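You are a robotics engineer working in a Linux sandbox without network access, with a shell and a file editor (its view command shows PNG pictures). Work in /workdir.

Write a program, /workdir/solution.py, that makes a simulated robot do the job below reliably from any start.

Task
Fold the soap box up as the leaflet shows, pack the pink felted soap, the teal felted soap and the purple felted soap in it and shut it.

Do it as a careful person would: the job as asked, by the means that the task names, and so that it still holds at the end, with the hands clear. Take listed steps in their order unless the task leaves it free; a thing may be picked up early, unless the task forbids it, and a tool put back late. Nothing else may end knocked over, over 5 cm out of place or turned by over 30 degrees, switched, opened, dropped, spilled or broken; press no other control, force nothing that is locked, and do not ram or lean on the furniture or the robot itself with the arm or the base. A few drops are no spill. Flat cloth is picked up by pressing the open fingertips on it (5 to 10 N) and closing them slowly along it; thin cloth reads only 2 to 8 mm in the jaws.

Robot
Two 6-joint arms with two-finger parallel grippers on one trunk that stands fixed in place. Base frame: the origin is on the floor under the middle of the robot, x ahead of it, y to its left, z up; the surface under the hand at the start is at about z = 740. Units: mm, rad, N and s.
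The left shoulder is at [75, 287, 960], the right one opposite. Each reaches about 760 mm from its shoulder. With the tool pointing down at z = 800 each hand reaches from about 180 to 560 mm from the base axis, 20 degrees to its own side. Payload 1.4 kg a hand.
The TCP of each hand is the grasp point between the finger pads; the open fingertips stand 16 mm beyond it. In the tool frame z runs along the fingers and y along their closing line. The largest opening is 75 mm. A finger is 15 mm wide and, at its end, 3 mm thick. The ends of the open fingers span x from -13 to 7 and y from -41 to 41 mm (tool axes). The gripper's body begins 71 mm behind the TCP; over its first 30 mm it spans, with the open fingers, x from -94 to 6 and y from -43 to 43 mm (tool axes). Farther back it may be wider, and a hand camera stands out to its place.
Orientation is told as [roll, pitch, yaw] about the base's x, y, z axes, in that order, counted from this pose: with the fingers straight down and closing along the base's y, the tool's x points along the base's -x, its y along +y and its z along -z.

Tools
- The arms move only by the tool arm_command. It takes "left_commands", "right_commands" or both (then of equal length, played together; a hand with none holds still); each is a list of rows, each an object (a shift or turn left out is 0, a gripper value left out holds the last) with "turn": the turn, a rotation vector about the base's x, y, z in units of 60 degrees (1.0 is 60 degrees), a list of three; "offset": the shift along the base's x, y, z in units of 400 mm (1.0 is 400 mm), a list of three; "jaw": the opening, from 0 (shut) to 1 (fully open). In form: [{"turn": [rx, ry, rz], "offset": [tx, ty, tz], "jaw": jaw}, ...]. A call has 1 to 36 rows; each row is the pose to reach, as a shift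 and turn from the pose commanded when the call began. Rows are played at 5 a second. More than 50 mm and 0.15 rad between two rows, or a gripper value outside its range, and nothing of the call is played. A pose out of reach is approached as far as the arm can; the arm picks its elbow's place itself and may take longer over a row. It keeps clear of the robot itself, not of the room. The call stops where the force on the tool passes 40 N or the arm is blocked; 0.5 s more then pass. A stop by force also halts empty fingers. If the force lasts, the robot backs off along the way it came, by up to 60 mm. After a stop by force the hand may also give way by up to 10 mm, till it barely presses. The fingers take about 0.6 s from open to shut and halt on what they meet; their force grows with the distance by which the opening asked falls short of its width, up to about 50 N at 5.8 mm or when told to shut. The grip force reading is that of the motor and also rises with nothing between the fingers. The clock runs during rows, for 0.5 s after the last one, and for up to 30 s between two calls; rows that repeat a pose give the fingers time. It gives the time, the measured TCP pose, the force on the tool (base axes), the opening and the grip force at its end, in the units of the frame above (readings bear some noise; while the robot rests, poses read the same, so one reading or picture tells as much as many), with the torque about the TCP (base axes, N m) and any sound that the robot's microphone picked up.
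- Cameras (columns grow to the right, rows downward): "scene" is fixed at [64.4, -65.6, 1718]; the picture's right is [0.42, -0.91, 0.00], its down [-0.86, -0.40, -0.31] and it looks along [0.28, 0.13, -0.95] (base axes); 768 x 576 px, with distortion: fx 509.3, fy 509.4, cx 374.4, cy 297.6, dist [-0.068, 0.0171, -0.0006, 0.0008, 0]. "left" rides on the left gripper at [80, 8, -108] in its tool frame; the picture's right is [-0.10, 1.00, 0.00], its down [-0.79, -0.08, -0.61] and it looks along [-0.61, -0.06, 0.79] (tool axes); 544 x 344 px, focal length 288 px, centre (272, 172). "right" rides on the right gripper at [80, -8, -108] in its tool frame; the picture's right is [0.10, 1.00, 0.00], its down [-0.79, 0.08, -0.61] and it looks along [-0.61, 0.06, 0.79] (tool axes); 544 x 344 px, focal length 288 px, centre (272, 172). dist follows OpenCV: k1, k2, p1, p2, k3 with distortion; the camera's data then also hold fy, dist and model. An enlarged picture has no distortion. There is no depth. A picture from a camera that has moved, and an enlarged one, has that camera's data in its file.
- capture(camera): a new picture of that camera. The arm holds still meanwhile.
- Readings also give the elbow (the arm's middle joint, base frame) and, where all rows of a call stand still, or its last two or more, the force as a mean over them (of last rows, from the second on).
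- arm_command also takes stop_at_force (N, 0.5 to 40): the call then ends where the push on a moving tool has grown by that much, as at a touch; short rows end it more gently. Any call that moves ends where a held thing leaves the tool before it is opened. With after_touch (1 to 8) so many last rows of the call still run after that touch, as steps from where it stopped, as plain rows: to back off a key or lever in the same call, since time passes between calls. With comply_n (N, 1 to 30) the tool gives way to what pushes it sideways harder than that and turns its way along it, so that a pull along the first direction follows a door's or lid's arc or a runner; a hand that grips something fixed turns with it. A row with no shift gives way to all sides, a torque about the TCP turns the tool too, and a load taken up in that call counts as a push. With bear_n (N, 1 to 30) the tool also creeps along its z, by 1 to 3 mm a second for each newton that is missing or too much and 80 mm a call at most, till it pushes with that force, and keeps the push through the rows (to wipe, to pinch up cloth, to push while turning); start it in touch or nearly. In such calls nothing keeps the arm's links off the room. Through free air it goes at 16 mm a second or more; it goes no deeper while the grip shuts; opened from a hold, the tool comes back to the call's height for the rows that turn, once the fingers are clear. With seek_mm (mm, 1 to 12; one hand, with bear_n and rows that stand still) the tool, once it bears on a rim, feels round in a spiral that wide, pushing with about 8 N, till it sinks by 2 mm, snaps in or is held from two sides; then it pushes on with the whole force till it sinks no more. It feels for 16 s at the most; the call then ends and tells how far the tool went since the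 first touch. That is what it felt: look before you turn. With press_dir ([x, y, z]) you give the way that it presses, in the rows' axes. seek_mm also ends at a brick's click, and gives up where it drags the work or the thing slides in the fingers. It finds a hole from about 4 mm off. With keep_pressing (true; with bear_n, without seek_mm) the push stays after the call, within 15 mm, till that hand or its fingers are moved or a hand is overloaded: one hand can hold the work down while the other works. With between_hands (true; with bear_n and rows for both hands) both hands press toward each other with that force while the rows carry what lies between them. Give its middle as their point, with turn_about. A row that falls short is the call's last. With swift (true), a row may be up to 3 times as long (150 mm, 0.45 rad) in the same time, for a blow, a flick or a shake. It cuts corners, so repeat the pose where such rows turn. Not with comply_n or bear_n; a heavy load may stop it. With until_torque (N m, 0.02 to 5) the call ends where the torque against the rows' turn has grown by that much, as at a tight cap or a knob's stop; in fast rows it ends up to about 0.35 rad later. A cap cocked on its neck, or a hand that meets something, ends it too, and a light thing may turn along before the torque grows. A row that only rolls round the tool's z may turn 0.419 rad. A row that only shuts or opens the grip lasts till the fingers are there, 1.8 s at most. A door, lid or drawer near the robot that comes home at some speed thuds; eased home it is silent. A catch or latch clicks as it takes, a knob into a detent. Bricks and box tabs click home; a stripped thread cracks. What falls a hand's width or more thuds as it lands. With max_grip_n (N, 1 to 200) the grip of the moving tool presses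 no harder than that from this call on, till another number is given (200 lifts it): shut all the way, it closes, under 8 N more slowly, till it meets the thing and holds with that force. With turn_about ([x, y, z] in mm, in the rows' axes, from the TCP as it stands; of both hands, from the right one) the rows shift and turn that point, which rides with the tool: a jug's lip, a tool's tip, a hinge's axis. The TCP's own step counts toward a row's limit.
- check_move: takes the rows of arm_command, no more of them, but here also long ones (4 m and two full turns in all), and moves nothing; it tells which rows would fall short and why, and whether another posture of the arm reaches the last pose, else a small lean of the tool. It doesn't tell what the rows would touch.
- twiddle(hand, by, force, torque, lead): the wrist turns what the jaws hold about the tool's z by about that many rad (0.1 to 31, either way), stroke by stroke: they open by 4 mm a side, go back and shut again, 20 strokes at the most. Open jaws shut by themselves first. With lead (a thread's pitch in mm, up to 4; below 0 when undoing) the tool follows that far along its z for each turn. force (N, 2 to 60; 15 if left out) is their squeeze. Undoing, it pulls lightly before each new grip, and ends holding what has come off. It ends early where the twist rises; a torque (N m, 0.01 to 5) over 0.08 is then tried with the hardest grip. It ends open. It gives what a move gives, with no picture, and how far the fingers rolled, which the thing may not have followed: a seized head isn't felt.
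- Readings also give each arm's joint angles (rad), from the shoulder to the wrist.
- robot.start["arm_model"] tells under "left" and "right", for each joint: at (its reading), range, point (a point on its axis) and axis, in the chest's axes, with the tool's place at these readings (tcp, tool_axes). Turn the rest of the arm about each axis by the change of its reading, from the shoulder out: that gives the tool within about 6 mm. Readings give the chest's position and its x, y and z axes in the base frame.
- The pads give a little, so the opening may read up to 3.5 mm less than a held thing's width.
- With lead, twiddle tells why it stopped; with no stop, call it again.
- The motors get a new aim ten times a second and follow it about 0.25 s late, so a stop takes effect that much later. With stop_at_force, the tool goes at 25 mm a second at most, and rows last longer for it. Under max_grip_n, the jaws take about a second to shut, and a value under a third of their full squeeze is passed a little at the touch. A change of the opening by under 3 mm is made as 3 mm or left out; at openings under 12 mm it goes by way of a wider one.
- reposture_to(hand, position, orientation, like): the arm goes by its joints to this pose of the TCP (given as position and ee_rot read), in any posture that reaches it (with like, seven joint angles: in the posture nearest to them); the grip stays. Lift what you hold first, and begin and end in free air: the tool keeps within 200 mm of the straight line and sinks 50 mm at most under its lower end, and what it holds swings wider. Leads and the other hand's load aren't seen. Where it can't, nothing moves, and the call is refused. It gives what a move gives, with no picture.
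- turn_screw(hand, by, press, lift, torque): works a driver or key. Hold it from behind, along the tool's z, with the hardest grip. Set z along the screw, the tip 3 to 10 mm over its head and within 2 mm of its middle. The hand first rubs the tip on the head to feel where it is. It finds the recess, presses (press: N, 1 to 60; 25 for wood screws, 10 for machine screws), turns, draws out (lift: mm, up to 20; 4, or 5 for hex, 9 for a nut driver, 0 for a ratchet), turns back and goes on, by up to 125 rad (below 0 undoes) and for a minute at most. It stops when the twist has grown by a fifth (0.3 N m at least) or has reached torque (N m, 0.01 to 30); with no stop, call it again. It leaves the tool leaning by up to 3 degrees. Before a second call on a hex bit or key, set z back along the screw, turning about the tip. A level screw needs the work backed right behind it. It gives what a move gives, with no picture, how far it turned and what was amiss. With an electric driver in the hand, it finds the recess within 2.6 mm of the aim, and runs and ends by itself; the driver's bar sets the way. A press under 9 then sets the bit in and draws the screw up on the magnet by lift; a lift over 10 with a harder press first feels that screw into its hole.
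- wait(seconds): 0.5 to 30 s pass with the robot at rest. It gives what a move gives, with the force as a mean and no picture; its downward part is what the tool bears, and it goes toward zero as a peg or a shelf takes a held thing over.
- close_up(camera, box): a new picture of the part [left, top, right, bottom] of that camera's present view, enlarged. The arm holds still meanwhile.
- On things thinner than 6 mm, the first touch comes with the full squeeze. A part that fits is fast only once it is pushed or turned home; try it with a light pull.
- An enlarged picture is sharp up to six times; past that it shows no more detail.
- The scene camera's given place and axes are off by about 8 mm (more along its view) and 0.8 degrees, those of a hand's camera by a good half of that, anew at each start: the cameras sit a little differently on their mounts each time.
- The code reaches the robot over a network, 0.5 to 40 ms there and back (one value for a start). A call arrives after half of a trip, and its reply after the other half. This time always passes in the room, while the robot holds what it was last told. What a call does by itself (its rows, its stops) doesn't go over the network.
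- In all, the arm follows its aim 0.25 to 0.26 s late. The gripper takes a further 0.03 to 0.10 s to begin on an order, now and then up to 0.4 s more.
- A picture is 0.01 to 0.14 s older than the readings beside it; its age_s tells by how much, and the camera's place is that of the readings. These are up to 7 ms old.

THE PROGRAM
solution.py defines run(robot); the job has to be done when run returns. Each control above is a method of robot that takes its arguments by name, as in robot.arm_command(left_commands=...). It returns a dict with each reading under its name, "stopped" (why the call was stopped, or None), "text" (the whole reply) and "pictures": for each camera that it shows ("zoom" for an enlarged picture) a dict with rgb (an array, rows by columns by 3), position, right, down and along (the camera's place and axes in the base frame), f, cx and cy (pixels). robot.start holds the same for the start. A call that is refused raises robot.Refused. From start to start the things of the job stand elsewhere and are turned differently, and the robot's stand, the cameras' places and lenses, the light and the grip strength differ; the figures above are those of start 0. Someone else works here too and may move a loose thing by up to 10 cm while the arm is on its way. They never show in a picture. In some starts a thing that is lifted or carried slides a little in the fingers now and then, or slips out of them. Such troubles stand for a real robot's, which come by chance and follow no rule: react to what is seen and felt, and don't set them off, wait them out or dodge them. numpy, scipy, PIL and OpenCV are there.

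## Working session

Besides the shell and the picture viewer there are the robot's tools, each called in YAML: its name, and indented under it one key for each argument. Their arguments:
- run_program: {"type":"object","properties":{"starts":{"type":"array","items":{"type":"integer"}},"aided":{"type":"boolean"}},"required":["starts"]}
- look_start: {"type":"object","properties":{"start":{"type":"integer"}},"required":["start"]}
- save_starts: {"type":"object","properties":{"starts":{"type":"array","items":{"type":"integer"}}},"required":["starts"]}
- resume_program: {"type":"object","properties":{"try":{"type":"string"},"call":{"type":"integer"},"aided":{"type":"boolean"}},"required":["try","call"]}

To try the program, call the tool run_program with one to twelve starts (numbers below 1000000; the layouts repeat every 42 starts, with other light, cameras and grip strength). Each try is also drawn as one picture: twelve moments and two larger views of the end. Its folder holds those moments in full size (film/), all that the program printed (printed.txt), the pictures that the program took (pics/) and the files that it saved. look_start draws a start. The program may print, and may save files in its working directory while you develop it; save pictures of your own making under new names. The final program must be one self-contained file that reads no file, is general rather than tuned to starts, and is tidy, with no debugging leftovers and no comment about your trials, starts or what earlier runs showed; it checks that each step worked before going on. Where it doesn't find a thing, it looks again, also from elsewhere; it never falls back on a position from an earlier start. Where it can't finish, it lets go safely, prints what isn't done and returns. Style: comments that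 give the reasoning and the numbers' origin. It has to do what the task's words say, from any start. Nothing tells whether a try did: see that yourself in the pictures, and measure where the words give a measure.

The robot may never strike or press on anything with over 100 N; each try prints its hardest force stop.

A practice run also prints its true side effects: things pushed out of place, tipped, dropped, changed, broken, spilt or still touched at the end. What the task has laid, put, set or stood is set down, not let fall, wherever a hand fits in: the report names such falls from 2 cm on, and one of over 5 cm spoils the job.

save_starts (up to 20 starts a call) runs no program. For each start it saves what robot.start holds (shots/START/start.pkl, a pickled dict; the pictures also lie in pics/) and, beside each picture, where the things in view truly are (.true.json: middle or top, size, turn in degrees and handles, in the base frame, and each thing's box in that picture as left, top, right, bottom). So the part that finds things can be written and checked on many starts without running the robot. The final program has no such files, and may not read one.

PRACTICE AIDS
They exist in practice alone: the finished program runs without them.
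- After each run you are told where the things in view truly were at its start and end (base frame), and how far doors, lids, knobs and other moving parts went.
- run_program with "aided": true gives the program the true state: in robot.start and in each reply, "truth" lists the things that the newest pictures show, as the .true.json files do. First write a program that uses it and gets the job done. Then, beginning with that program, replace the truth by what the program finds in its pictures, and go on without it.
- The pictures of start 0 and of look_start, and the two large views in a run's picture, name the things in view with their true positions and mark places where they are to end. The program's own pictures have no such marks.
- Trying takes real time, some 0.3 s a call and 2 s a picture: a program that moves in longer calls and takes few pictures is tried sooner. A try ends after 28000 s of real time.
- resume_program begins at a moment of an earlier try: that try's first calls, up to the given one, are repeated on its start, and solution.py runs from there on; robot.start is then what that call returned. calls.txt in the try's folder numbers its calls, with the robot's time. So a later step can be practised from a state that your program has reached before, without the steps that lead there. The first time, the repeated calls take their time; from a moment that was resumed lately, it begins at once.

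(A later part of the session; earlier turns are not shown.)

```bash
cd /workdir && cat src/a_geom.py src/b_see.py
```

```text
"""Folds the soap box as its leaflet shows, packs the three soaps and shuts it.

The card's outline is fitted to every picture. That tells where the box lies and how far each crease
is folded, and it calibrates the arms and cameras. A crease keeps about 0.63 of the angle at which it
was held for some seconds, less 5 degrees, so every panel is bent well past its place.
"""
import contextlib
import functools
import itertools
import re
from collections import namedtuple

import cv2
import numpy as np
from scipy.ndimage import gaussian_filter, map_coordinates, maximum_filter1d
from scipy.spatial.distance import cdist
from scipy.spatial.transform import Rotation
from dev import *  #D

HANDS = ("left", "right")
TABLE = 740.0
EX, EY, EZ = np.eye(3)


class GiveUp(Exception):
    """A step has failed and cannot be repaired."""


class Mishap(Exception):
    """Something went otherwise than planned: back off, look again and repeat the step."""


def vec(*x):
    return np.array(x, float)


def unit(x):
    return np.asarray(x, float) / np.linalg.norm(x)


def sin(deg):
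    return np.sin(np.radians(deg))


def cos(deg):
    return np.cos(np.radians(deg))


def level(deg):
    return vec(cos(deg), sin(deg), 0)


def rot(rotvec):
    return cv2.Rodrigues(np.asarray(rotvec, float))[0]


def turn(axis, deg):
    return rot(np.asarray(axis, float) * np.radians(deg))


def rotvec(R):
    return Rotation.from_matrix(R).as_rotvec()


def aim(along, closing):
    """Tool axes for fingers that point `along` and close as near to `closing` as that allows."""
    z = unit(along)
    y = unit(closing - z * (z @ closing))
    return np.c_[np.cross(y, z), y, z]


# ---------------------------------------------------------------- the arms
# Link lengths and ranges are those of robot.start["arm_model"], without its locked third joint.

SIDE = {"left": -1, "right": 1}
DOWN = np.diag([-1.0, 1, -1])
Q_MIN = vec(-2.583, -1.536, 0.035, -1.536, 0.035, -2.059)
Q_MAX = vec(3.019, 2.059, 3.054, 1.536, 3.107, 2.059)
Q_SQUARE = vec(0, 0, np.pi / 2, np.pi / 2, np.pi / 2, 0)
WRIST_TO_TCP = vec(44, 0, 166.3)


def shoulder(hand):
    return vec(60, -300 * SIDE[hand], 960)


def links(hand, q):
    """Place and axes of the six links; the last is the tool."""
    s, d = SIDE[hand], q - Q_SQUARE
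    R1 = rot(EZ * s * d[0])
    R2 = R1 @ rot(EY * d[1])
    R3 = R2 @ rot(EY * d[2])
    R4 = R3 @ rot(EY * d[3])
    R5 = R4 @ rot(-EX * s * d[4])
    R6 = R5 @ rot(-EZ * s * d[5]) @ DOWN
    p1 = shoulder(hand)
    p2 = p1 + R1 @ [20, 0, 0]
    p3 = p2 + R2 @ [0, 0, 264]
    p4 = p3 + R3 @ [245, 0, 60]
    p5 = p4 + R4 @ [0, 0, -74]
    return [(p1, R1), (p2, R2), (p3, R3), (p4, R4), (p5, R5), (p5 + R6 @ WRIST_TO_TCP, R6)]


def forward(hand, q):
    return links(hand, q)[5]


def inverse(hand, p, R):
    """Joint angles (elbow up) for a tool pose, or None beyond the arm's length."""
    s = SIDE[hand]
    w = p - R @ WRIST_TO_TCP - shoulder(hand)
    swing = np.arctan2(w[1], w[0])
    Q = rot(-EZ * swing) @ R @ DOWN
    pitch = np.arctan2(Q[0, 2], Q[2, 2])
    x = np.hypot(w[0], w[1]) - 20 + 74 * np.sin(pitch)
    z = w[2] + 74 * np.cos(pitch)
    k = (264 ** 2 + x * x + z * z - 245 ** 2 - 60 ** 2) / (2 * 264 * np.hypot(x, z))
    if abs(k) > 1:
        return None
    upper = np.arctan2(x, z) - np.arccos(k)
    fore = np.arctan2(x - 264 * np.sin(upper), z - 264 * np.cos(upper)) - np.arctan2(245, 60)
    lean, roll = np.arcsin(np.clip(-Q[1, 2], -1, 1)), np.arctan2(Q[1, 0], Q[1, 1])
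    return Q_SQUARE + [s * swing, upper, fore - upper, pitch - fore, -s * lean, -s * roll]


def joint_room(q):
    """Radians to the nearest end of a joint's range."""
    return -1.0 if q is None else min((q - Q_MIN).min(), (Q_MAX - q).min())


def jacobian(hand, q, point):
    """Motion (mm, rad) of a point that rides with the tool, for each radian of each joint."""
    L, s = links(hand, q), SIDE[hand]
    axes = np.array([s * L[0][1][:, 2], L[1][1][:, 1], L[2][1][:, 1], L[3][1][:, 1],
                     -s * L[4][1][:, 0], -s * L[4][1][:, 2]])
    pivots = np.array([L[i][0] for i in (0, 1, 2, 3, 4, 4)])
    return np.c_[np.cross(axes, point - pivots), axes].T


# ---------------------------------------------------------------- the blank
# Box frame: origin under the middle of the base, u (x) to the far side wall, v (y) to the lid.
# The outline was measured in enlarged pictures of the flat blank.

CARD = 2.7
HALF = 86.5
WALL = 47.0


def mirrored(outline):
    return [(-u, v) for u, v in outline[::-1]]


def symmetric(half):
    return half + mirrored(half)


# name: parent, a point on the crease, the crease's axis (folding up is positive), outline
PANELS = {
    "base": (None, None, None, symmetric([(HALF, -HALF), (HALF, HALF)])),
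    "front": ("base", (0, -HALF), (-1, 0), symmetric([(88, -133.5), (88, -HALF)])),
    "top": ("front", (0, -133.5), (-1, 0), symmetric([(84, -140.5), (84, -133.5)])),
    "inner": ("top", (0, -140.5), (-1, 0),
              symmetric([(31, -185), (32, -188), (63, -188), (64, -185), (80.6, -185), (83.8, -140.5)])),
    "back": ("base", (0, HALF), (1, 0), symmetric([(86, HALF), (86, 133.5)])),
    "lid": ("back", (0, 133.5), (1, 0), symmetric([(82, 133.5), (82, 295.5), (76.5, 297)])),
    "flap": ("lid", (0, 297), (1, 0), symmetric([(76.5, 297), (65.5, 334)])),
}
for _name, _s in (("far", 1), ("near", -1)):
    _own = (lambda outline: outline) if _s > 0 else mirrored
    PANELS[_name] = ("base", (HALF * _s, 0), (0, -_s),
                     _own([(HALF, -83.2), (133.4, -83.2), (133.4, 83.2), (HALF, 83.2)]))
    PANELS[_name + " front ear"] = (_name, (0, -83.2), (-1, 0), _own(
        [(89.3, -83.2), (89.3, -142.9), (121.4, -142.9), (131.4, -122.5), (131.4, -83.2)]))
    PANELS[_name + " back ear"] = (_name, (0, 83.2), (1, 0), _own(
        [(89.3, 83.2), (131.4, 83.2), (131.4, 117.5), (121, 137.1), (89.3, 137.1)]))
    PANELS[_name + " wing"] = ("lid", (82 * _s, 0), (0, -_s), _own(
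        [(82, 138.4), (90.5, 140.4), (99, 146.3), (106.2, 154.6), (112.9, 166), (120.7, 182),
         (120.7, 273.3), (82, 288.5)]))
NAMES = list(PANELS)


def lineage(name):
    """The creases between the base and a panel."""
    return [] if name == "base" else lineage(PANELS[name][0]) + [name]


def inside(outline, x):
    """Which of the points x lie in the polygon."""
    a = np.asarray(outline, float)
    b = np.roll(a, -1, 0)
    u, v = x[:, :1], x[:, 1:2]
    rise = np.where(b[:, 1] == a[:, 1], 1e-9, b[:, 1] - a[:, 1])
    crossed = ((a[:, 1] > v) != (b[:, 1] > v)) & (u < a[:, 0] + (v - a[:, 1]) * (b[:, 0] - a[:, 0]) / rise)
    return crossed.sum(1) % 2 == 1


class Box:
    """Where the blank lies and how far each crease is folded (degrees)."""

    def __init__(self, xy, yaw, angles=None):
        self.xy, self.yaw = vec(*xy), float(yaw)
        self.angles = dict.fromkeys(NAMES[1:], 0.0) | (angles or {})

    def changed(self, angles=None):
        return Box(self.xy, self.yaw, self.angles | (angles or {}))

    @property
    def R(self):
        return turn(EZ, self.yaw)

    def world(self, x):
        return np.asarray(x, float) @ self.R.T + [*self.xy, TABLE]

    def local(self, x):
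        return (np.asarray(x, float) - [*self.xy, TABLE]) @ self.R

    def placed(self):
        """For each panel, the turn and shift that take its flat coordinates into the base frame."""
        out = {"base": (self.R, vec(*self.xy, TABLE))}
        for name in NAMES[1:]:
            parent, point, axis, _ = PANELS[name]
            R, pivot = turn([*axis, 0], self.angles[name]), vec(*point, CARD / 2)
            Rp, tp = out[parent]
            out[name] = Rp @ R, Rp @ (pivot - R @ pivot) + tp
        return out

    def point(self, name, u, v):
        """Box coordinates of the point of a panel that lay at u, v in the flat blank."""
        R, t = self.placed()[name]
        return self.local(R @ [u, v, CARD / 2] + t)


# ---------------------------------------------------------------- seeing the card

def edge_samples(step=3.0):
    """Points along the panels' borders: panel, place, outward normal and, on a crease, its name."""
    rows = []
    for name in NAMES:
        corners = np.array(PANELS[name][3], float)
        for a, b in zip(corners, np.roll(corners, -1, 0)):
            length = np.linalg.norm(b - a)
            along = (b - a) / length
            normal = vec(along[1], -along[0])
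            for s in np.arange(2, length - 1.9, step):
                x = a + along * s
                met = [n for n in NAMES if inside(PANELS[n][3], (x + normal * 0.4)[None])[0]]
                crease = 0 if not met else NAMES.index(name if PANELS[name][0] == met[0] else met[0])
                rows.append([NAMES.index(name), *x, *normal, crease])
    rows = np.array(rows)
    return rows[:, 0].astype(int), rows[:, 1:3], rows[:, 3:5], rows[:, 5].astype(int)


EDGE_PANEL, EDGE_AT, EDGE_OUT, EDGE_CREASE = edge_samples()
MOVES_WITH = {n: np.array([n in lineage(m) for m in NAMES]) for n in NAMES[1:]}


# The unknowns: the box's x, y and yaw; for each arm six joint offsets and its camera's shift and
# turn on the mount; the same shift and turn for the scene camera.
ERRORS = {"left": slice(3, 15), "right": slice(15, 27), "scene": slice(27, 33)}
UNKNOWNS = 33


def white_balance(picture, on_hand):
    """Gains that give the bench the green that it has in neutral light."""
    rgb = gaussian_filter(np.asarray(picture["rgb"], np.float32), (1.5, 1.5, 0)) + 1
    red, grey = np.log(rgb[..., 0] / rgb[..., 1]), rgb[305:340, 150:400].mean((0, 1))
    # Under any cast, the bench is less red than the grey gripper, and the least red eighth of the scene.
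    green = red < (np.log(grey[0] / grey[1]) - 0.2 if on_hand else np.percentile(red, 12) + 0.1)
    return vec(92, 113, 100) / np.median(rgb[green], 0) if green.mean() > 0.04 else vec(1.09, 1, 0.89) * grey[1] / grey


class View:
    """A picture and its camera: "scene", or a hand's with the joint readings q. The bench begins at x = `edge`."""

    def __init__(self, picture, camera, gains, edge, q=None, flex=0):
        self.camera, self.q = camera, None if q is None else q + flex
        rgb = (picture["rgb"] * gains).astype(np.float32)
        # Where red alone is burnt out, it is at least as strong as on card.
        burnt = (picture["rgb"][..., 0] > 250) & (picture["rgb"][..., 1] < 235)
        rgb[burnt, 0] = np.maximum(rgb[burnt, 0], 1.18 * rgb[burnt, 1])
        self.rgb, self.edge = gaussian_filter(rgb, (0.7, 0.7, 0)), edge
        self.covered = np.zeros(self.rgb.shape[:2], np.uint8)
        self.focal = vec(picture["f"], picture.get("fy", picture["f"]))
        self.centre = vec(picture["cx"], picture["cy"])
        self.dist = picture.get("dist")
        u, _, vt = np.linalg.svd(np.array([picture["right"], picture["down"], picture["along"]], float).T)
        self.p, self.R = vec(*picture["position"]), u @ vt
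        p, R = (np.zeros(3), np.eye(3)) if q is None else forward(camera, q)
        self.mount = R.T @ (self.p - p), R.T @ self.R
        # Red less green is above zero on card and below on the table, in light and in shade.
        self.tan = self.rgb[..., 0] - self.rgb[..., 1]
        self.light = self.rgb[..., 0] + self.rgb[..., 1] + 8

    def correct(self, state, jitter=np.zeros(6)):
        """Puts the camera where the known errors have it; returns how it moves with each of them."""
        errors = state[ERRORS[self.camera]]
        p, R = (np.zeros(3), np.eye(3)) if self.q is None else forward(self.camera, self.q + errors[:6])
        self.p = p + R @ (self.mount[0] + errors[-6:-3]) + jitter[:3]
        self.R = rot(jitter[3:]) @ R @ rot(errors[-3:]) @ self.mount[1]
        on_mount = np.kron(np.eye(2), R)
        return on_mount if self.q is None else np.c_[jacobian(self.camera, self.q, self.p), on_mount]

    def project(self, x):
        c = (x - self.p) @ self.R
        n = c[..., :2] / np.maximum(c[..., 2:], 10)
        if self.dist is not None:
            k1, k2, p1, p2, k3 = self.dist
            a, b = n[..., 0], n[..., 1]
            r = np.minimum(a * a + b * b, 1.5)
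            gain = 1 + k1 * r + k2 * r * r + k3 * r ** 3
            n = np.stack([a * gain + 2 * p1 * a * b + p2 * (r + 2 * a * a),
                          b * gain + p1 * (r + 2 * b * b) + 2 * p2 * a * b], -1)
        return self.centre + self.focal * n

    def sample(self, image, px):
        return map_coordinates(image, [px[..., 1], px[..., 0]], float, order=1, cval=np.nan)

    def cover(self, spheres):
        """Marks what the arms hide."""
        self.covered[:] = 0
        # The gripper's body fills the foot of a hand's picture.
        self.covered[280:] = self.q is not None
        depths = (spheres[:, :3] - self.p) @ self.R[:, 2]
        for px, radius, depth in zip(self.project(spheres[:, :3]), spheres[:, 3], depths):
            if depth > radius + 35 and abs(px).max() < 3000:
                cv2.circle(self.covered, (int(px[0]), int(px[1])), int(self.focal[0] * radius / depth), 1, -1)

    def shows(self, px):
        return self.sample(self.covered, px) < 0.5


def visible_edges(box, view, only=None):
    """The card's contour in a view: panel, place, pixel, outward normal and whether card lies behind."""
    placed = box.placed()
    eye = view.p
    R = np.array([placed[n][0] for n in NAMES])[EDGE_PANEL]
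    t = np.array([placed[n][1] for n in NAMES])[EDGE_PANEL]
    face = R[:, :, 2]
    x = np.einsum("nij,nj->ni", R[:, :, :2], EDGE_AT) + face * CARD / 2 + t
    out = np.einsum("nij,nj->ni", R[:, :, :2], EDGE_OUT)
    # A crease only makes a contour once it is well folded.
    fold = vec(90, *(box.angles[n] for n in NAMES[1:]))[EDGE_CREASE]
    keep = (fold > 40) & (True if only is None else only[EDGE_PANEL])
    panel, x, out, face = EDGE_PANEL[keep], x[keep], out[keep], face[keep]
    # Of the two corners of a cut, the contour is the one that stands out as seen from the camera.
    facing = np.sign(((eye - x) * face).sum(1))
    open_cut = ((eye - x) * out).sum(1) > 0
    x = x + face * (facing * np.where(open_cut, -0.6, 1) * CARD / 2)[:, None]
    px = view.project(x)
    along = np.cross(face, out)
    tangent = view.project(x + along) - px
    normal = tangent[:, ::-1] * [1, -1] / (np.linalg.norm(tangent, axis=1)[:, None] + 1e-9)
    outward = ((view.project(x + out) - px) * normal).sum(1)
    normal *= np.sign(outward)[:, None]
    # Follow a ray 3.6 mm outside the contour, across any slit: card before it hides it, card behind it backs it.
    aside = np.cross(along, x - eye)
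    aside *= (np.sign((aside * out).sum(1)) / np.linalg.norm(aside, axis=1))[:, None]
    ray = x + aside * 3.6 - eye
    reach = np.linalg.norm(ray, axis=1)
    hidden, backed = np.zeros((2, len(x)), bool)
    for i, name in enumerate(NAMES):
        Rn, tn = placed[name]
        e, d = (eye - tn) @ Rn, ray @ Rn
        s = (CARD / 2 - e[2]) / (d[:, 2] + 1e-9)
        hit = e[:2] + d[:, :2] * s[:, None]
        met = inside(PANELS[name][3], hit) & (s > 0) & (panel != i)
        hidden |= met & ((s - 1) * reach < 4)
        backed |= met
    # Before the floor, the card cannot be told by its colour.
    hidden |= ~backed & (eye[0] + ray[:, 0] * (TABLE - eye[2]) / np.minimum(ray[:, 2], -1) < view.edge + 6)
    h, w = view.tan.shape
    ok = ~hidden & (px > 3).all(1) & (px < [w - 4, h - 4]).all(1) & ((x - eye) @ view.R[:, 2] > 40) & view.shows(px)
    return panel[ok], x[ok], px[ok], normal[ok], backed[ok]


def edge_strength(view, px, normal, backed, reach):
    """How much like the card's contour the picture is, in half pixels along each normal (0 to 1)."""
    offsets = np.arange(-reach - 2, reach + 2.01, 0.5)
    line = px[:, None] + normal[:, None] * offsets[:, None]
    tan, light = view.sample(view.tan, line), view.sample(view.light, line)
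    hue = tan / light
    own, other = hue[:, :-8], hue[:, 8:]
    on_table = (tan[:, 2:-6] - tan[:, 6:-2]) / light[:, :-8] / 0.10 * (own > 0.03) * (other < -0.025)
    on_card = abs(np.log(light[:, 2:-6] / light[:, 6:-2])) / 0.25 * (own > 0.04) * (other > 0.04)
    return offsets[4:-4], np.nan_to_num(np.where(backed[:, None], on_card, on_table))


def match_edges(box, view, reach, only=None):
    """Contour points and how far outward (px) the picture has them."""
    panel, x, px, normal, backed = visible_edges(box, view, only)
    offsets, strength = edge_strength(view, px, normal, backed, reach)
    rows = np.arange(len(px))
    k = (strength * (1 - 0.4 * abs(offsets) / reach))[:, 1:-1].argmax(1) + 1
    a, b, c = strength[rows, k - 1], strength[rows, k], strength[rows, k + 1]
    shift = offsets[k] + 0.5 * np.clip((a - c) / (2 * np.minimum(a - 2 * b + c, -1e-6)), -1, 1)
    ok = b > 0.3
    return panel[ok], x[ok], px[ok], normal[ok], shift[ok], backed[ok]


def agreement(box, views, only=None, reach=1.5):
    """Number of contour points that the pictures bear out, and of those that should show."""
    found = total = 0
    for view in views:
        _, _, px, normal, backed = visible_edges(box, view, only)
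        if len(px):
            strength = edge_strength(view, px, normal, backed, reach)[1].max(1)
            found += (np.minimum(strength / 0.6, 1) * np.where(backed, 0.6, 1)).sum()
            total += np.where(backed, 0.6, 1).sum()
    return found, total


def finger_tips(view):
    """Pixels of the two open fingertips: the tops of the dark shapes that rise into the picture."""
    tips = []
    for left, right in ((150, 255), (290, 395)):
        light = view.light[95:215, left:right]
        dark = (light < 0.55 * np.percentile(light, 85)) & (abs(view.tan[95:215, left:right]) < 0.07 * light + 3)
        count, labels = cv2.connectedComponents(cv2.morphologyEx(dark.astype(np.uint8), cv2.MORPH_OPEN, np.ones((3, 3))))
        finger = labels == np.bincount(labels[-1], dark[-1], count)[1:].argmax() + 1 if count > 1 else dark
        rows, columns = np.nonzero(finger)
        if not len(rows):
            return None
        top = rows <= rows.min() + 2
        column = columns[top].mean()
        # The end is where the brightness is half way from the finger's to the background's.
        down = np.arange(rows.min() - 4, rows.min() + 4.01, 0.1) + 95
        profile = view.sample(view.light, np.c_[down * 0 + column + left, down])
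        tips.append([column + left, down[np.argmax(profile < (profile[0] + profile[-1]) / 2)]])
    return np.array(tips)


class Belief:
    """A Kalman filter of the unknowns, and the creases' angles."""

    def __init__(self):
        arm = np.r_[np.radians([1, 1.5, 2, 2.5, 2, 2.5]), 4.5, 3.5, 4.5, np.radians([0.5] * 3)]
        self.state = np.zeros(UNKNOWNS)
        self.cov = np.diag(np.r_[10, 10, 0.05, arm, arm, [9] * 3, np.radians([0.9] * 3)] ** 2)
        self.angles = dict.fromkeys(NAMES[1:], 0.0)

    @property
    def box(self):
        return Box(self.state[:2], np.degrees(self.state[2]), self.angles)

    def put(self, box):
        self.state[:3], self.angles = [*box.xy, np.radians(box.yaw)], dict(box.angles)

    def copy(self):
        other = Belief()
        other.state, other.cov, other.angles = self.state.copy(), self.cov.copy(), dict(self.angles)
        return other

    def loosen(self, mm, deg):
        """The box may have moved by about this much."""
        self.cov[:3, :3] += np.diag(vec(mm, mm, np.radians(deg)) ** 2)

    def offsets(self, hand):
        return self.state[ERRORS[hand]][:6]

    def learn_mount(self, view, tips):
        """The fingertips' pixels tell how the camera really sits on the hand."""
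        part = np.arange(UNKNOWNS)[ERRORS[view.camera]][6:]

        def pixels(state):
            view.correct(state)
            p, R = forward(view.camera, view.q + state[ERRORS[view.camera]][:6])
            return view.project(vec([6, -39, 15.3], [6, 39, 15.3]) @ R.T + p).ravel()

        J = np.zeros((4, UNKNOWNS))
        start = self.state.copy()
        for _ in range(3):
            now = pixels(self.state)
            for i in part:
                J[:, i] = (pixels(self.state + np.eye(UNKNOWNS)[i] * 1e-3) - now) / 1e-3
            gain = self.cov @ J.T @ np.linalg.inv(J @ self.cov @ J.T + np.eye(4) * 0.5 ** 2)
            self.state = start + gain @ (tips.ravel() - now + J @ (self.state - start))
        self.cov -= gain @ J @ self.cov

    def fitted(self, views, folds=None, reaches=(10, 6, 4, 3, 3), jitter=1.0, only=None):
        """The belief after fitting the card's contour in the views.

        `folds` tells for some creases by how many degrees they may be off. Each view may be off by
        a further `jitter` mm and 0.15 degrees as many times: the play that joint offsets leave.
        """
        folds = folds or {}
        first = UNKNOWNS + len(folds)
        size = first + 6 * len(views)
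        prior = np.zeros((size, size))
        prior[:UNKNOWNS, :UNKNOWNS] = np.linalg.inv(self.cov)
        play = np.tile(np.repeat([jitter, np.radians(0.15) * jitter], 3), len(views))
        prior[UNKNOWNS:, UNKNOWNS:] = np.diag(np.r_[np.radians(list(folds.values())), play] ** -2)
        change, new = np.zeros(size), self.copy()
        for reach in reaches:
            box = new.box
            placed = box.placed()
            J, shifts, trust = [], [], []
            for i, view in enumerate(views):
                own = slice(first + 6 * i, first + 6 * i + 6)
                moves = view.correct(new.state, change[own])
                panel, x, px, normal, shift, backed = match_edges(box, view, reach, only)
                g = np.stack([((view.project(x + e) - px) * normal).sum(1) for e in (EX, EY, EZ)], 1)
                rows = np.zeros((len(x), size))
                rows[:, :2], rows[:, 2] = g[:, :2], np.cross(x - placed["base"][1], g)[:, 2]
                for j, name in enumerate(folds):
                    R, t = placed[name]
                    pivot, axis = R @ [*PANELS[name][1], CARD / 2] + t, R @ [*PANELS[name][2], 0]
                    rows[:, UNKNOWNS + j] = np.cross(x - pivot, g) @ axis * MOVES_WITH[name][panel]
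                rows[:, own] = -np.c_[g, np.cross(x - view.p, g)]
                rows[:, ERRORS[view.camera]] = rows[:, own] @ moves
                J.append(rows)
                shifts.append(shift)
                # Neighbouring points err together: each counts as good to 1.5 px, card on card to 3 px.
                trust.append(np.where(backed, 3.0, 1.5) ** -2)
            J, shifts, trust = np.vstack(J), np.concatenate(shifts), np.concatenate(trust)
            step = np.zeros(size)
            for scale in np.geomspace(reach, max(reach / 6, 1), 8):
                weight = trust / (1 + ((shifts - J @ step) / scale) ** 2) ** 2
                information = J.T @ (J * weight[:, None]) + prior
                step = np.linalg.solve(information, J.T @ (weight * shifts) - prior @ change)
            change += step
            new.state = self.state + change[:UNKNOWNS]
            for name, angle in zip(folds, change[UNKNOWNS:first]):
                new.angles[name] = self.angles[name] + np.degrees(angle)
        for i, view in enumerate(views):
            view.correct(new.state, change[first + 6 * i:first + 6 * i + 6])
        new.cov = np.linalg.inv(information)[:UNKNOWNS, :UNKNOWNS]
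        return new

    def shifted_to_fit(self, views, only, mm, deg):
        """The belief with the box at the best of a grid of places, judged by the panels `only`."""
        steps = [np.linspace(-k, k, n) for k, n in ((mm, 25), (mm, 25), (np.radians(deg), 11))]
        grid = np.array(list(itertools.product(*steps)))
        score, box = -2 * ((grid / grid.max(0)) ** 2).sum(1), self.box
        for view in views:
            view.correct(self.state)
            _, x, px, normal, backed = visible_edges(box, view, only)
            if len(x):
                g = np.stack([((view.project(x + e) - px) * normal).sum(1) for e in (EX, EY, EZ)], 1)
                shift = grid @ np.c_[g[:, :2], np.cross(x - box.world([0, 0, 0]), g)[:, 2]].T
                reach = int(min(abs(shift).max(), 70)) + 1
                strength = maximum_filter1d(np.minimum(edge_strength(view, px, normal, backed, reach)[1], 0.6), 9)
                k = np.clip(np.rint(2 * (shift + reach)).astype(int), 0, 4 * reach)
                score += strength[np.arange(len(x)), k] @ np.where(backed, 0.4, 1)
        new = self.copy()
        new.state[:3] += grid[score.argmax()]
        return new

    def best_angles(self, views, names, candidates):
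        """Of the candidates for a crease and those that hang on it, the angles that the views bear out best."""
        def merit(angles):
            found, total = agreement(self.box.changed(angles), views, MOVES_WITH[names[0]], 2.0)
            return found - 0.3 * total

        for view in views:
            view.correct(self.state)
        return max((dict(zip(names, np.atleast_1d(row))) for row in candidates), key=merit)

    def followed(self, views, unsure, mm=20, deg=5):
        """The belief after the box has moved a little and the creases in `unsure` have changed.

        Its keys are tuples of creases, its values the angles that they may have now.
        """
        changed = [name for names in unsure for name in names]
        still = ~np.any([MOVES_WITH[name] for name in changed] + [np.zeros(len(NAMES), bool)], 0)
        new = self.shifted_to_fit(views, still, mm, deg)
        new.loosen(mm / 3, deg / 3)
        if unsure:
            rough = new.fitted(views, reaches=(6, 4, 3), only=still)
            for names, candidates in unsure.items():
                rough.angles |= rough.best_angles(views, names, candidates)
            new.state[:3], new.angles = rough.state[:3], rough.angles
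        return new.fitted(views, dict.fromkeys(changed, 4), reaches=(6, 4, 3, 3))
```

```bash
cd /workdir && cat src/c_find.py src/d_move.py
```

```text
# ---------------------------------------------------------------- finding things

# Colours as the logarithms of red and of blue over green, after the white balance.
CHROMA = {"bench": (-0.2, -0.12), "card": (0.17, -0.33), "paper": (0.06, -0.1),
          "pink": (0.31, 0.08), "teal": (-0.43, -0.02), "purple": (0.2, 0.32)}
SOAPS = ("pink", "teal", "purple")
SOAP_SIZE = vec(74, 48, 23)
Spot = namedtuple("Spot", "quality xy yaw")


class Map:
    """A view redrawn on the level plane at height z, in cells of `step` mm; rows run along x."""

    def __init__(self, view, centre, half, step, z=TABLE):
        self.eye, self.z, self.step, self.corner = view.p, z, step, vec(*centre) - half
        axes = [np.arange(c, c + 2 * h + 1, step) for c, h in zip(self.corner, half)]
        px = view.project(np.stack(np.meshgrid(*axes, [z], indexing="ij"), -1)[:, :, 0])
        self.seen = view.shows(px)
        rgb = np.log(np.nan_to_num([view.sample(view.rgb[..., k], px) for k in range(3)]) + 2)
        self.distance = {name: np.hypot(rgb[0] - rgb[1] - r, rgb[2] - rgb[1] - b) for name, (r, b) in CHROMA.items()}

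    def likeness(self, colour):
        """1 where this colour is the nearest; 0 where another is or nothing is seen."""
        others = np.min([d for name, d in self.distance.items() if name != colour], 0)
        return np.clip(0.5 + (np.minimum(others, 0.25) - self.distance[colour]) / 0.1, 0, 1) * self.seen

    def shadow(self, x):
        """Where the camera sees these points on the plane."""
        return (self.eye + (x - self.eye) * (self.z - self.eye[2]) / (x[:, 2:] - self.eye[2]))[:, :2]

    def outlines(self, box):
        return [self.shadow(np.c_[PANELS[name][3], np.zeros(len(PANELS[name][3]))] @ R.T + t)
                for name, (R, t) in box.placed().items()]

    def drawn(self, polygons, corner, shape):
        image = np.zeros(shape, np.float32)
        for polygon in polygons:
            cv2.fillPoly(image, [np.rint((polygon - corner)[:, ::-1] / self.step * 8).astype(np.int32)], 1, shift=3)
        return image

    def search(self, colour, yaws, outlines, rim, bench_before=False):
        """The best place for a shape of this colour with a rim (mm) of other colours round it, or of bench before it.

        `outlines` gives the shape's polygons about its origin for a yaw.
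        """
        own = self.likeness(colour).astype(np.float32)
        wrong = 1 - self.likeness("bench").astype(np.float32) if bench_before else own
        ring = cv2.getStructuringElement(cv2.MORPH_ELLIPSE, (2 * int(rim / self.step) + 1,) * 2)
        ring[:len(ring) // 2] *= not bench_before
        best = Spot(-2, None, None)
        for yaw in yaws:
            polygons = outlines(yaw)
            n = int((abs(np.vstack(polygons)).max() + rim) / self.step) + 2
            shape = self.drawn(polygons, -n * self.step, (2 * n + 1,) * 2)
            border = cv2.dilate(shape, ring) - shape
            fit = (cv2.filter2D(own, -1, shape / shape.sum(), borderType=cv2.BORDER_CONSTANT)
                   - cv2.filter2D(wrong, -1, border / border.sum()))
            if fit.max() > best.quality:
                best = Spot(fit.max(), self.corner + self.step * vec(*np.unravel_index(fit.argmax(), fit.shape)), yaw)
        return best


def bench_map(view):
    return Map(view, (480, 100), (380, 640), 4)


def rectangle(low, high, yaw):
    corners = vec(low, (high[0], low[1]), high, (low[0], high[1]))
    return corners @ turn(EZ, yaw)[:2, :2].T


def find_box(view, box):
    """Searches the bench for the card, folded as `box` is."""
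    bench = bench_map(view)
    return bench.search("card", range(-180, 180, 3),
                        lambda yaw: [outline - box.xy for outline in bench.outlines(Box(box.xy, yaw, box.angles))], 14)


def free_bench(view, box):
    """The x of the bench's near edge, and a function that tells how far points are from other things on it."""
    bench = bench_map(view)
    green = cv2.medianBlur((bench.likeness("bench") > 0.5).astype(np.uint8), 5) > 0
    # Where the edge is hidden, green begins later; it runs along y.
    first = [column.argmax() for column in green.T[100:250] if column.any()]
    edge = bench.corner[0] + bench.step * np.percentile(first, 30)
    free = green | (cv2.dilate(bench.drawn(bench.outlines(box), bench.corner, green.shape), np.ones((7, 7))) > 0)
    free[:int((edge + 50 - bench.corner[0]) / bench.step)] |= ~bench.seen[:int((edge + 50 - bench.corner[0]) / bench.step)]
    free[:int((edge + 16 - bench.corner[0]) / bench.step)] = True
    distance = cv2.distanceTransform(cv2.medianBlur(free.astype(np.uint8), 5), cv2.DIST_L2, 3) * bench.step
    return edge, lambda x: map_coordinates(distance, ((x[:, :2] - bench.corner) / bench.step).T, order=1, mode="nearest")


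def find_leaflet(view):
    """Finds the middle of the leaflet's foot: a strip of paper 420 mm long with bench before it."""
    return Map(view, (680, 140), (240, 500), 4).search(
        "paper", range(-16, 17, 2), lambda yaw: [rectangle((0, -210), (16, 210), yaw)], 24, bench_before=True)


def leaflet_spheres(spot):
    """The leaflet is 297 mm high and its top leans back by 65 mm."""
    x = vec(*itertools.product(np.linspace(0, 1, 15), np.linspace(-215, 215, 21)))
    x = np.c_[65 * x[:, 0], x[:, 1], 297 * x[:, 0]] @ turn(EZ, spot.yaw).T + [*spot.xy, TABLE]
    return np.c_[x, np.full(len(x), 8)]


def find_soap(view, colour, z, near=None):
    """Searches for a soap whose middle is at height z: on all the bench, or within 120 mm of `near`."""
    ring = np.array([(x * a, y * b) for x, y in ((37, 12), (34, 20), (26, 24)) for a in (-1, 1) for b in (-1, 1)])
    # It is rounded like a pebble: widest at half height.
    pebble = np.vstack([np.c_[ring * k, np.full(len(ring), h)] for k, h in ((1, -3), (1, 3), (0.85, 10))])

    def search(area, at, yaws):
        def outlines(yaw):
            points = area.shadow(pebble @ turn(EZ, yaw).T + [*at, z]) - at
            return [cv2.convexHull(points.astype(np.float32))[:, 0]]

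        return area.search(colour, yaws, outlines, 8)

    area = Map(view, (480, -80), (380, 560), 4, z) if near is None else Map(view, near, (160, 160), 4, z)
    rough = search(area, area.corner + vec(*area.seen.shape) * 2, range(0, 180, 15))
    return search(Map(view, rough.xy, (60, 60), 1, z), rough.xy, rough.yaw + np.arange(-20, 21, 2.5))


# ---------------------------------------------------------------- moving

# N m per radian by which a joint falls short of its command, and the degrees that friction eats.
STIFFNESS = vec(76, 76, 76, 9, 9, 9)
FRICTION = np.radians([0.25, 0.6, 0.5, 0.3, 0.25, 0.25])
TIP = 16.0
OTHER = dict(zip(HANDS, HANDS[::-1]))


def beads(a, b, radius, count):
    return [[*(vec(*a) + (vec(*b) - a) * f), radius] for f in np.linspace(0, 1, count)]


@functools.cache
def link_spheres(hand, opening):
    y = opening / 2
    tool = beads([-20, 0, -115], [80, -8 * SIDE[hand], -108], 10, 6)
    tool += [[90, -8 * SIDE[hand], -120, 22], [-80, 0, -110, 20]]
    for x in (-12, -44, -78):
        tool += beads([x, -28, -82], [x, 28, -82], 21, 3) + beads([x, -y - 10, -62], [x, y + 10, -62], 19, 2)
    for k in (-1, 1):
        tool += [[-3, k * (y + 1), 8, 8], [-5, k * (y + 3), -10, 11], [-8, k * (y + 6), -32, 15],
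                 [-32, k * (y + 6), -35, 16]]
    return [np.array(shape) for shape in (
        beads([0, 0, 0], [0, 0, 264], 42, 6),
        beads([0, 0, 0], [50, 0, 60], 48, 2) + beads([60, 0, 60], [215, 0, 60], 36, 5),
        beads([0, 0, 0], [35, 0, 0], 44, 2) + beads([62, 0, -40], [80, 0, -76], 42, 2),
        beads([0, 0, 0], [0, 0, -60], 38, 3), tool)]


def arm_spheres(hand, q, opening=75):
    """Spheres (x, y, z, radius) that fill an arm; from the 14th on the hand, the last eight its fingers."""
    shapes = link_spheres(hand, round(opening))
    spheres = np.vstack(shapes)
    spheres[:, :3] = np.vstack([s[:, :3] @ R.T + p for s, (p, R) in zip(shapes, links(hand, q)[1:])])
    return spheres


def body_room(spheres):
    """Distance of wrist and hand from where the controller stops them before the robot's own body."""
    s = spheres[13:]
    return (s[:, 0] - s[:, 3] - np.where(s[:, 2] - s[:, 3] < 880, 160, 135)).min()


def gap(a, b):
    """Least distance between two sets of spheres."""
    return (cdist(a[:, :3], b[:, :3]) - a[:, 3:] - b[:, 3]).min(initial=1000)


def panel_grid(name):
    corners = np.array(PANELS[name][3], float)
    axes = [np.linspace(lo + 0.5, hi - 0.5, int((hi - lo) / 14) + 2) for lo, hi in zip(corners.min(0), corners.max(0))]
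    grid = np.array(list(itertools.product(*axes)))
    grid = np.vstack([grid[inside(corners, grid)], corners])
    return np.c_[grid, np.full(len(grid), CARD / 2)]


PANEL_GRIDS = {name: panel_grid(name) for name in NAMES}


def card_points(box, names=NAMES):
    placed = box.placed()
    return np.vstack([PANEL_GRIDS[n] @ placed[n][0].T + placed[n][1] for n in names])


def card_spheres(box, without=None):
    """The raised parts of the card as small spheres, without a panel and what hangs on it."""
    x = card_points(box, [name for name in NAMES if without not in lineage(name)])
    x = x[x[:, 2] > TABLE + 6]
    return np.c_[x, np.full(len(x), 2.0)]


class Pose:
    """The tool point `at` lies at x, with tool axes R, and pushes with `force`; all in the base frame."""

    def __init__(self, x, R, at=(0, 0, TIP), force=(0, 0, 0)):
        self.x, self.R, self.at, self.force = vec(*x), R, vec(*at), vec(*force)

    def shifted(self, by, force=(0, 0, 0)):
        return Pose(self.x + by, self.R, self.at, force)

    def withdrawn(self, back, up=0):
        return self.shifted(EZ * up - self.R[:, 2] * back)

    def pushing(self, force=(0, 0, 0)):
        return Pose(self.x, self.R, self.at, force)

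    def toward(self, other, f):
        start = self.x + self.R @ (other.at - self.at)
        return Pose(start + (other.x - start) * f, rot(rotvec(other.R @ self.R.T) * f) @ self.R, other.at,
                    self.force + (other.force - self.force) * f)

    def joints(self, hand):
        return inverse(hand, self.x - self.R @ self.at, self.R)

    def command(self, hand):
        """The joints are springs: aiming past the pose by torque over stiffness gives the force."""
        q = self.joints(hand)
        if q is None:
            raise Mishap("a pose is out of reach")
        return q + jacobian(hand, q, self.x)[:3].T @ self.force / 1000 / STIFFNESS if self.force.any() else q


class Rig:
    """The robot, moved in true places: the belief's joint offsets are taken out of every command."""

    def __init__(self, robot):
        self.robot, self.reading, self.belief = robot, robot.start, Belief()
        self.sent, self.asked, self.lead, self.goal = {}, {}, {}, {}
        self.holding, self.unsure, self.seated, self.gains, self.heard, self.fresh = {}, {}, {}, {}, "", None
        self.jaw = {h: self.opening(h) for h in HANDS}
        # Until the leaflet is found, it is taken to stand as near as it can without touching the blank.
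        self.fixtures, self.edge, self.home = leaflet_spheres(Spot(0, (550, 200), 0)), 0, None
        self.resume()
        self.scene = self.view("scene", robot.start["pictures"]["scene"])
        self.parks = {h: self.parking(h) for h in HANDS}

    @property
    def box(self):
        return self.belief.box

    def parking(self, hand):
        """Joint angles with the arm swung aside, as little as leaves the bench in the scene camera's sight."""
        bench = self.scene.project(vec(*itertools.product(range(220, 700, 30), range(-380, 560, 30), [TABLE])))

        def aside(swing):
            R = turn(EZ, -swing * SIDE[hand])
            return inverse(hand, shoulder(hand) + R @ [230, 0, 40], R @ DOWN)

        def cost(swing):
            self.scene.cover(arm_spheres(hand, aside(swing)))
            return (~self.scene.shows(bench)).sum() + swing / 5

        return aside(min((52, 80, 105, 130), key=cost))

    def resume(self):
        """Rows count from the last command, which a stop replaces: an absolute move makes it known again."""
        for h in HANDS:
            for tries_left in (2, 1, 0):
                q = np.clip(self.read_joints(h), Q_MIN + 0.04, Q_MAX - 0.04)
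                p, R = self.sent[h] = forward(h, q)
                try:
                    self.reading = self.robot.reposture_to(
                        hand=h, position=p.tolist(), orientation=Rotation.from_matrix(R @ DOWN).as_euler("xyz").tolist(),
                        like=np.insert(q, 2, 0).tolist())
                    break
                except self.robot.Refused:
                    if not tries_left:
                        raise
                    self.reading = self.robot.arm_command(**{h + "_commands": [{"offset": [0, 0, k / 80]} for k in range(7)]})
            self.asked[h], self.lead[h] = q, np.zeros(6)
            self.goal[h] = Pose(*forward(h, self.aimed(h)), at=(0, 0, 0))

    def read_joints(self, hand):
        return np.array(self.reading[hand + "_joint angles"])[[0, 1, 3, 4, 5, 6]]

    def aimed(self, hand):
        return self.asked[hand] + self.belief.offsets(hand)

    def flex(self, hand):
        """Under load the links give by a further 8 % of what the motors give, which no reading shows."""
        return 0.08 * (self.read_joints(hand) - self.asked[hand])

    def joints(self, hand):
        return self.read_joints(hand) + self.belief.offsets(hand) + self.flex(hand)

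    def pose(self, hand, at=(0, 0, TIP)):
        p, R = forward(hand, self.joints(hand))
        return Pose(p + R @ at, R, at)

    def push(self, hand, at):
        """The force at a tool point that would explain how far it has stayed behind its command."""
        q = self.joints(hand)
        J = jacobian(hand, q, self.pose(hand, at).x)[:3]
        return 1000 * np.linalg.solve(J / STIFFNESS @ J.T, J @ (self.aimed(hand) - q))

    def opening(self, hand):
        return self.reading[hand + "_gripper_width"]

    def spheres(self, hand):
        return arm_spheres(hand, self.joints(hand), self.opening(hand))

    def view(self, camera, picture):
        if camera not in self.gains:
            self.gains[camera] = white_balance(picture, camera in HANDS)
        arm = (self.read_joints(camera), self.flex(camera)) if camera in HANDS else ()
        view = View(picture, camera, self.gains[camera], self.edge, *arm)
        view.correct(self.belief.state)
        view.cover(np.vstack([self.spheres(h) for h in HANDS]))
        return view

    def look(self, camera):
        return self.view(camera, self.robot.capture(camera=camera)["pictures"][camera])

    def overview(self):
        """The scene camera's picture, enlarged round the card."""
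        self.scene.correct(self.belief.state)
        px = self.scene.project(card_points(self.box))
        part = np.clip([px.min(0) - 18, px.max(0) + 18], 0, self.scene.tan.shape[::-1]).astype(int)
        return self.view("scene", self.robot.close_up(camera="scene", box=part.ravel().tolist())["pictures"]["zoom"])

    def observe(self, *hands, mm=20, deg=5):
        """Finds the box again, and the creases that are `unsure`, with the scene camera and these hands'."""
        views = [self.overview(), *map(self.look, hands)]
        belief = self.belief.followed(views, self.unsure, mm, deg)
        found, total = agreement(belief.box, views)
        seen(self, views, belief, found / (total + 1))  #D
        if found < 0.5 * total + 10:
            raise Mishap("the box is not as expected")
        self.belief, self.unsure = belief, {}

    def play(self, paths, jaws=None, again=3, **options):
        """Plays rows of true joint angles for one or both hands, and of openings."""
        jaws, rows, last, self.fresh = jaws or {}, [], {h: self.aimed(h) for h in paths}, None
        for i, ends in enumerate(zip(*paths.values())):
            ends, count = dict(zip(paths, ends)), 1
            # Rows of 38 mm and 0.11 rad at the most, so that with the lead they stay in 50 mm and 0.15 rad.
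            for h in paths:
                fine = [forward(h, q) for q in np.linspace(last[h], ends[h], 5)]
                for (p0, R0), (p1, R1) in zip(fine, fine[1:]):
                    size = max(np.linalg.norm(p1 - p0) / 38, np.linalg.norm(rotvec(R1 @ R0.T)) / 0.11)
                    count = max(count, int(4 * size) + 1)
            rows += [({h: last[h] + (ends[h] - last[h]) * (k + 1) / count for h in paths}, {h: jaws[h][i] for h in jaws})
                     for k in range(count)]
            last = ends
        for first in range(0, len(rows), 36):
            call = {}
            for h in paths:
                p0, R0 = self.sent[h]
                call[h + "_commands"] = []
                for joints, jaw in rows[first:first + 36]:
                    p, R = self.sent[h] = self.command(h, joints[h])
                    row = {"offset": ((p - p0) / 400).tolist(), "turn": (rotvec(R @ R0.T) / (np.pi / 3)).tolist()}
                    call[h + "_commands"].append(row | ({"jaw": float(np.clip(jaw[h] / 75, 0, 1))} if h in jaw else {}))
            trouble = self.send(**call, **options)
            if trouble:
                # A panel that turns between the fingers counts as a thing that has left them: go on from there.
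                slip = re.search(r"row (\d+).*left the tool", trouble)
                if not (slip and again):
                    raise Mishap("a move was cut short")
                rest = rows[min(first + int(slip.group(1)), len(rows)) - 1:]
                return self.play({h: [r[0][h] for r in rest] for h in paths},
                                 {h: [r[1][h] for r in rest] for h in jaws}, again - 1, **options)

    def send(self, **call):
        """Makes a call; returns its text if it was cut short."""
        self.reading = self.robot.arm_command(**call)
        text = self.reading["text"]
        self.heard += "".join(re.findall("heard:.*", text))
        if self.reading["stopped"] or "out of reach" in text:
            self.resume()
            return text

    def command(self, hand, q):
        """The tool pose to ask for. A joint stays behind by its friction, so the command leads by that much."""
        lead = self.lead[hand]
        self.lead[hand] = lead + np.clip(2 * (q - self.aimed(hand)), np.minimum(-FRICTION - lead, 0),
                                         np.maximum(FRICTION - lead, 0))
        order = np.clip(q - self.belief.offsets(hand) + self.lead[hand], Q_MIN + 0.01, Q_MAX - 0.01)
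        self.asked[hand] = order - self.lead[hand]
        return forward(hand, order)

    def follow(self, hand, steps, jaws=None):
        """Plays one row for each pose and opening.

        If the other hand holds the card down, it answers most of every level push with the opposite one.
        """
        paths, hold = {hand: steps}, self.holding.get(OTHER[hand])
        if hold:
            paths[OTHER[hand]] = [hold.pushing(hold.force - step.force * [0.7, 0.7, 0]) for step in steps]
        if jaws is not None:
            self.jaw[hand] = jaws[-1]
        self.together(paths, None if jaws is None else {hand: jaws})

    def together(self, paths, jaws=None):
        self.play({h: [step.command(h) for step in steps] for h, steps in paths.items()}, jaws)
        self.goal |= {h: steps[-1] for h, steps in paths.items()}
        trace(self, paths)  #D

    def move(self, hand, *poses, speed=12, rate=4, jaw=None):
        """Straight moves through the poses, at most `speed` mm and `rate` degrees a row."""
        steps = []
        for start, pose in zip((self.goal[hand], *poses), poses):
            (p0, R0), (p1, R1) = forward(hand, start.command(hand)), forward(hand, pose.command(hand))
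            turned = np.degrees(np.linalg.norm(rotvec(R1 @ R0.T)))
            count = int(max(np.linalg.norm(p1 - p0) / speed, turned / rate)) + 1
            steps += [start.toward(pose, (k + 1) / count) for k in range(count)]
        self.follow(hand, steps, None if jaw is None else np.linspace(self.jaw[hand], jaw, len(steps) + 1)[1:])

    def grip(self, hand, opening, force=200, rows=3):
        """Works the fingers alone and returns their opening."""
        self.jaw[hand] = opening = float(np.clip(opening, 0, 75))
        if "passed its limit" in (self.send(**{hand + "_commands": [{"jaw": opening / 75}] * rows}, max_grip_n=force) or ""):
            raise Mishap("the fingers have jammed")
        trace(self, [hand])  #D
        return self.opening(hand)

    def wait(self, seconds):
        self.reading = self.robot.wait(seconds=seconds)

    def settle(self, hand, within=0.8):
        """In free air: adds to the command what the joints have fallen short by."""
        goal = self.goal[hand]
        for _ in range(4):
            if np.linalg.norm(self.pose(hand, goal.at).x - goal.x) < within:
                return
            short = self.aimed(hand) - self.joints(hand)
            self.lead[hand] = np.clip(self.lead[hand] + short, -3 * FRICTION, 3 * FRICTION)
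            self.play({hand: [self.aimed(hand)]})

    def clearance(self, hand, q, obstacles, opening=75):
        """Distance of an arm from the robot's trunk, the obstacles and a floor as high as the soaps and baskets."""
        s = arm_spheres(hand, q, opening)
        low = s[13:][s[13:, 2] - s[13:, 3] < 900]
        return min((s[:, 2] - s[:, 3]).min() - TABLE - 35, (low[:, 0] - low[:, 3]).min(initial=1000) - 130,
                   gap(s, obstacles))

    def obstacles(self, hand, carrying=False):
        """A soap stands out from the fingers, so with one the card counts as thicker."""
        return np.vstack([self.fixtures, card_spheres(self.box) + [0, 0, 0, 14 * carrying],
                          self.spheres(OTHER[hand]) + [0, 0, 0, 12]])

    def park(self, *hands):
        for hand in hands or HANDS:
            if abs(self.aimed(hand) - self.parks[hand]).max() > 0.2:
                self.travel(hand, self.parks[hand])

    def travel(self, hand, target, jaw=None, carrying=False):
        """Goes by the joints to a pose or joint angles, round whatever is in the way; there it sets the opening."""
        end = target.joints(hand) if isinstance(target, Pose) else target
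        if joint_room(end) < 0:
            raise Mishap("a pose is out of reach")
        obstacles, dice = self.obstacles(hand, carrying), np.random.default_rng(0)

        def room(q):
            return self.clearance(hand, q, obstacles, self.opening(hand)) if joint_room(q) >= 0 else -1000

        def shifted(q, by, back=0):
            p, R = forward(hand, q)
            return inverse(hand, p + by - R[:, 2] * back, R)

        def way_out(q):
            """Small steps from a tight place, each the one that gains the most room."""
            way = [q]
            while room(q) < 24 and len(way) < 14:
                q = max([shifted(q, EZ * 10), shifted(q, 0, 10), *(q + dice.normal(0, 0.018, (30, 6)))], key=room)
                if room(q) <= room(way[-1]):
                    break
                way.append(q)
            return way

        first, last = way_out(np.clip(self.joints(hand), Q_MIN, Q_MAX)), way_out(end)[::-1]
        a, b = first[-1], last[0]
        need = min(20, room(a) - 4, room(b) - 4)

        def free(a, b):
            return all(room(q) >= need for q in np.linspace(a, b, int(abs(b - a).max() / 0.05) + 2)[1:-1])

        def routes():
            yield []
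            for height in (40, 90, 150):
                yield [shifted(a, EZ * height), shifted(b, EZ * height)]
            for k in range(600):
                up = [shifted(q, EZ * dice.uniform(0, 120) + dice.normal(0, 25, 3), dice.uniform(0, 60)) for q in (a, b)]
                middle = (a + b) / 2 + dice.normal(0, 0.35, 6) - [0, 0.3, 0, 0, 0, 0] if k % 8 else self.parks[hand]
                yield [up[0] if k % 3 else a, middle, up[1] if k % 5 else b]

        for route in routes():
            stops = [a, *route, b]
            if all(joint_room(q) > 0.03 and room(q) >= need for q in route) and all(map(free, stops, stops[1:])):
                break
        else:
            raise Mishap("there is no free way for the " + hand + " arm")
        path, jaws = [*first[1:], *route, *last], None
        if jaw is not None and abs(jaw - self.jaw[hand]) > 1:
            jaws = {hand: [self.jaw[hand]] * len(path) + [jaw] * 3}
            path, self.jaw[hand] = path + [end] * 3, jaw
        self.play({hand: path}, jaws)
        self.goal[hand] = target if isinstance(target, Pose) else Pose(*forward(hand, end), at=(0, 0, 0))
```

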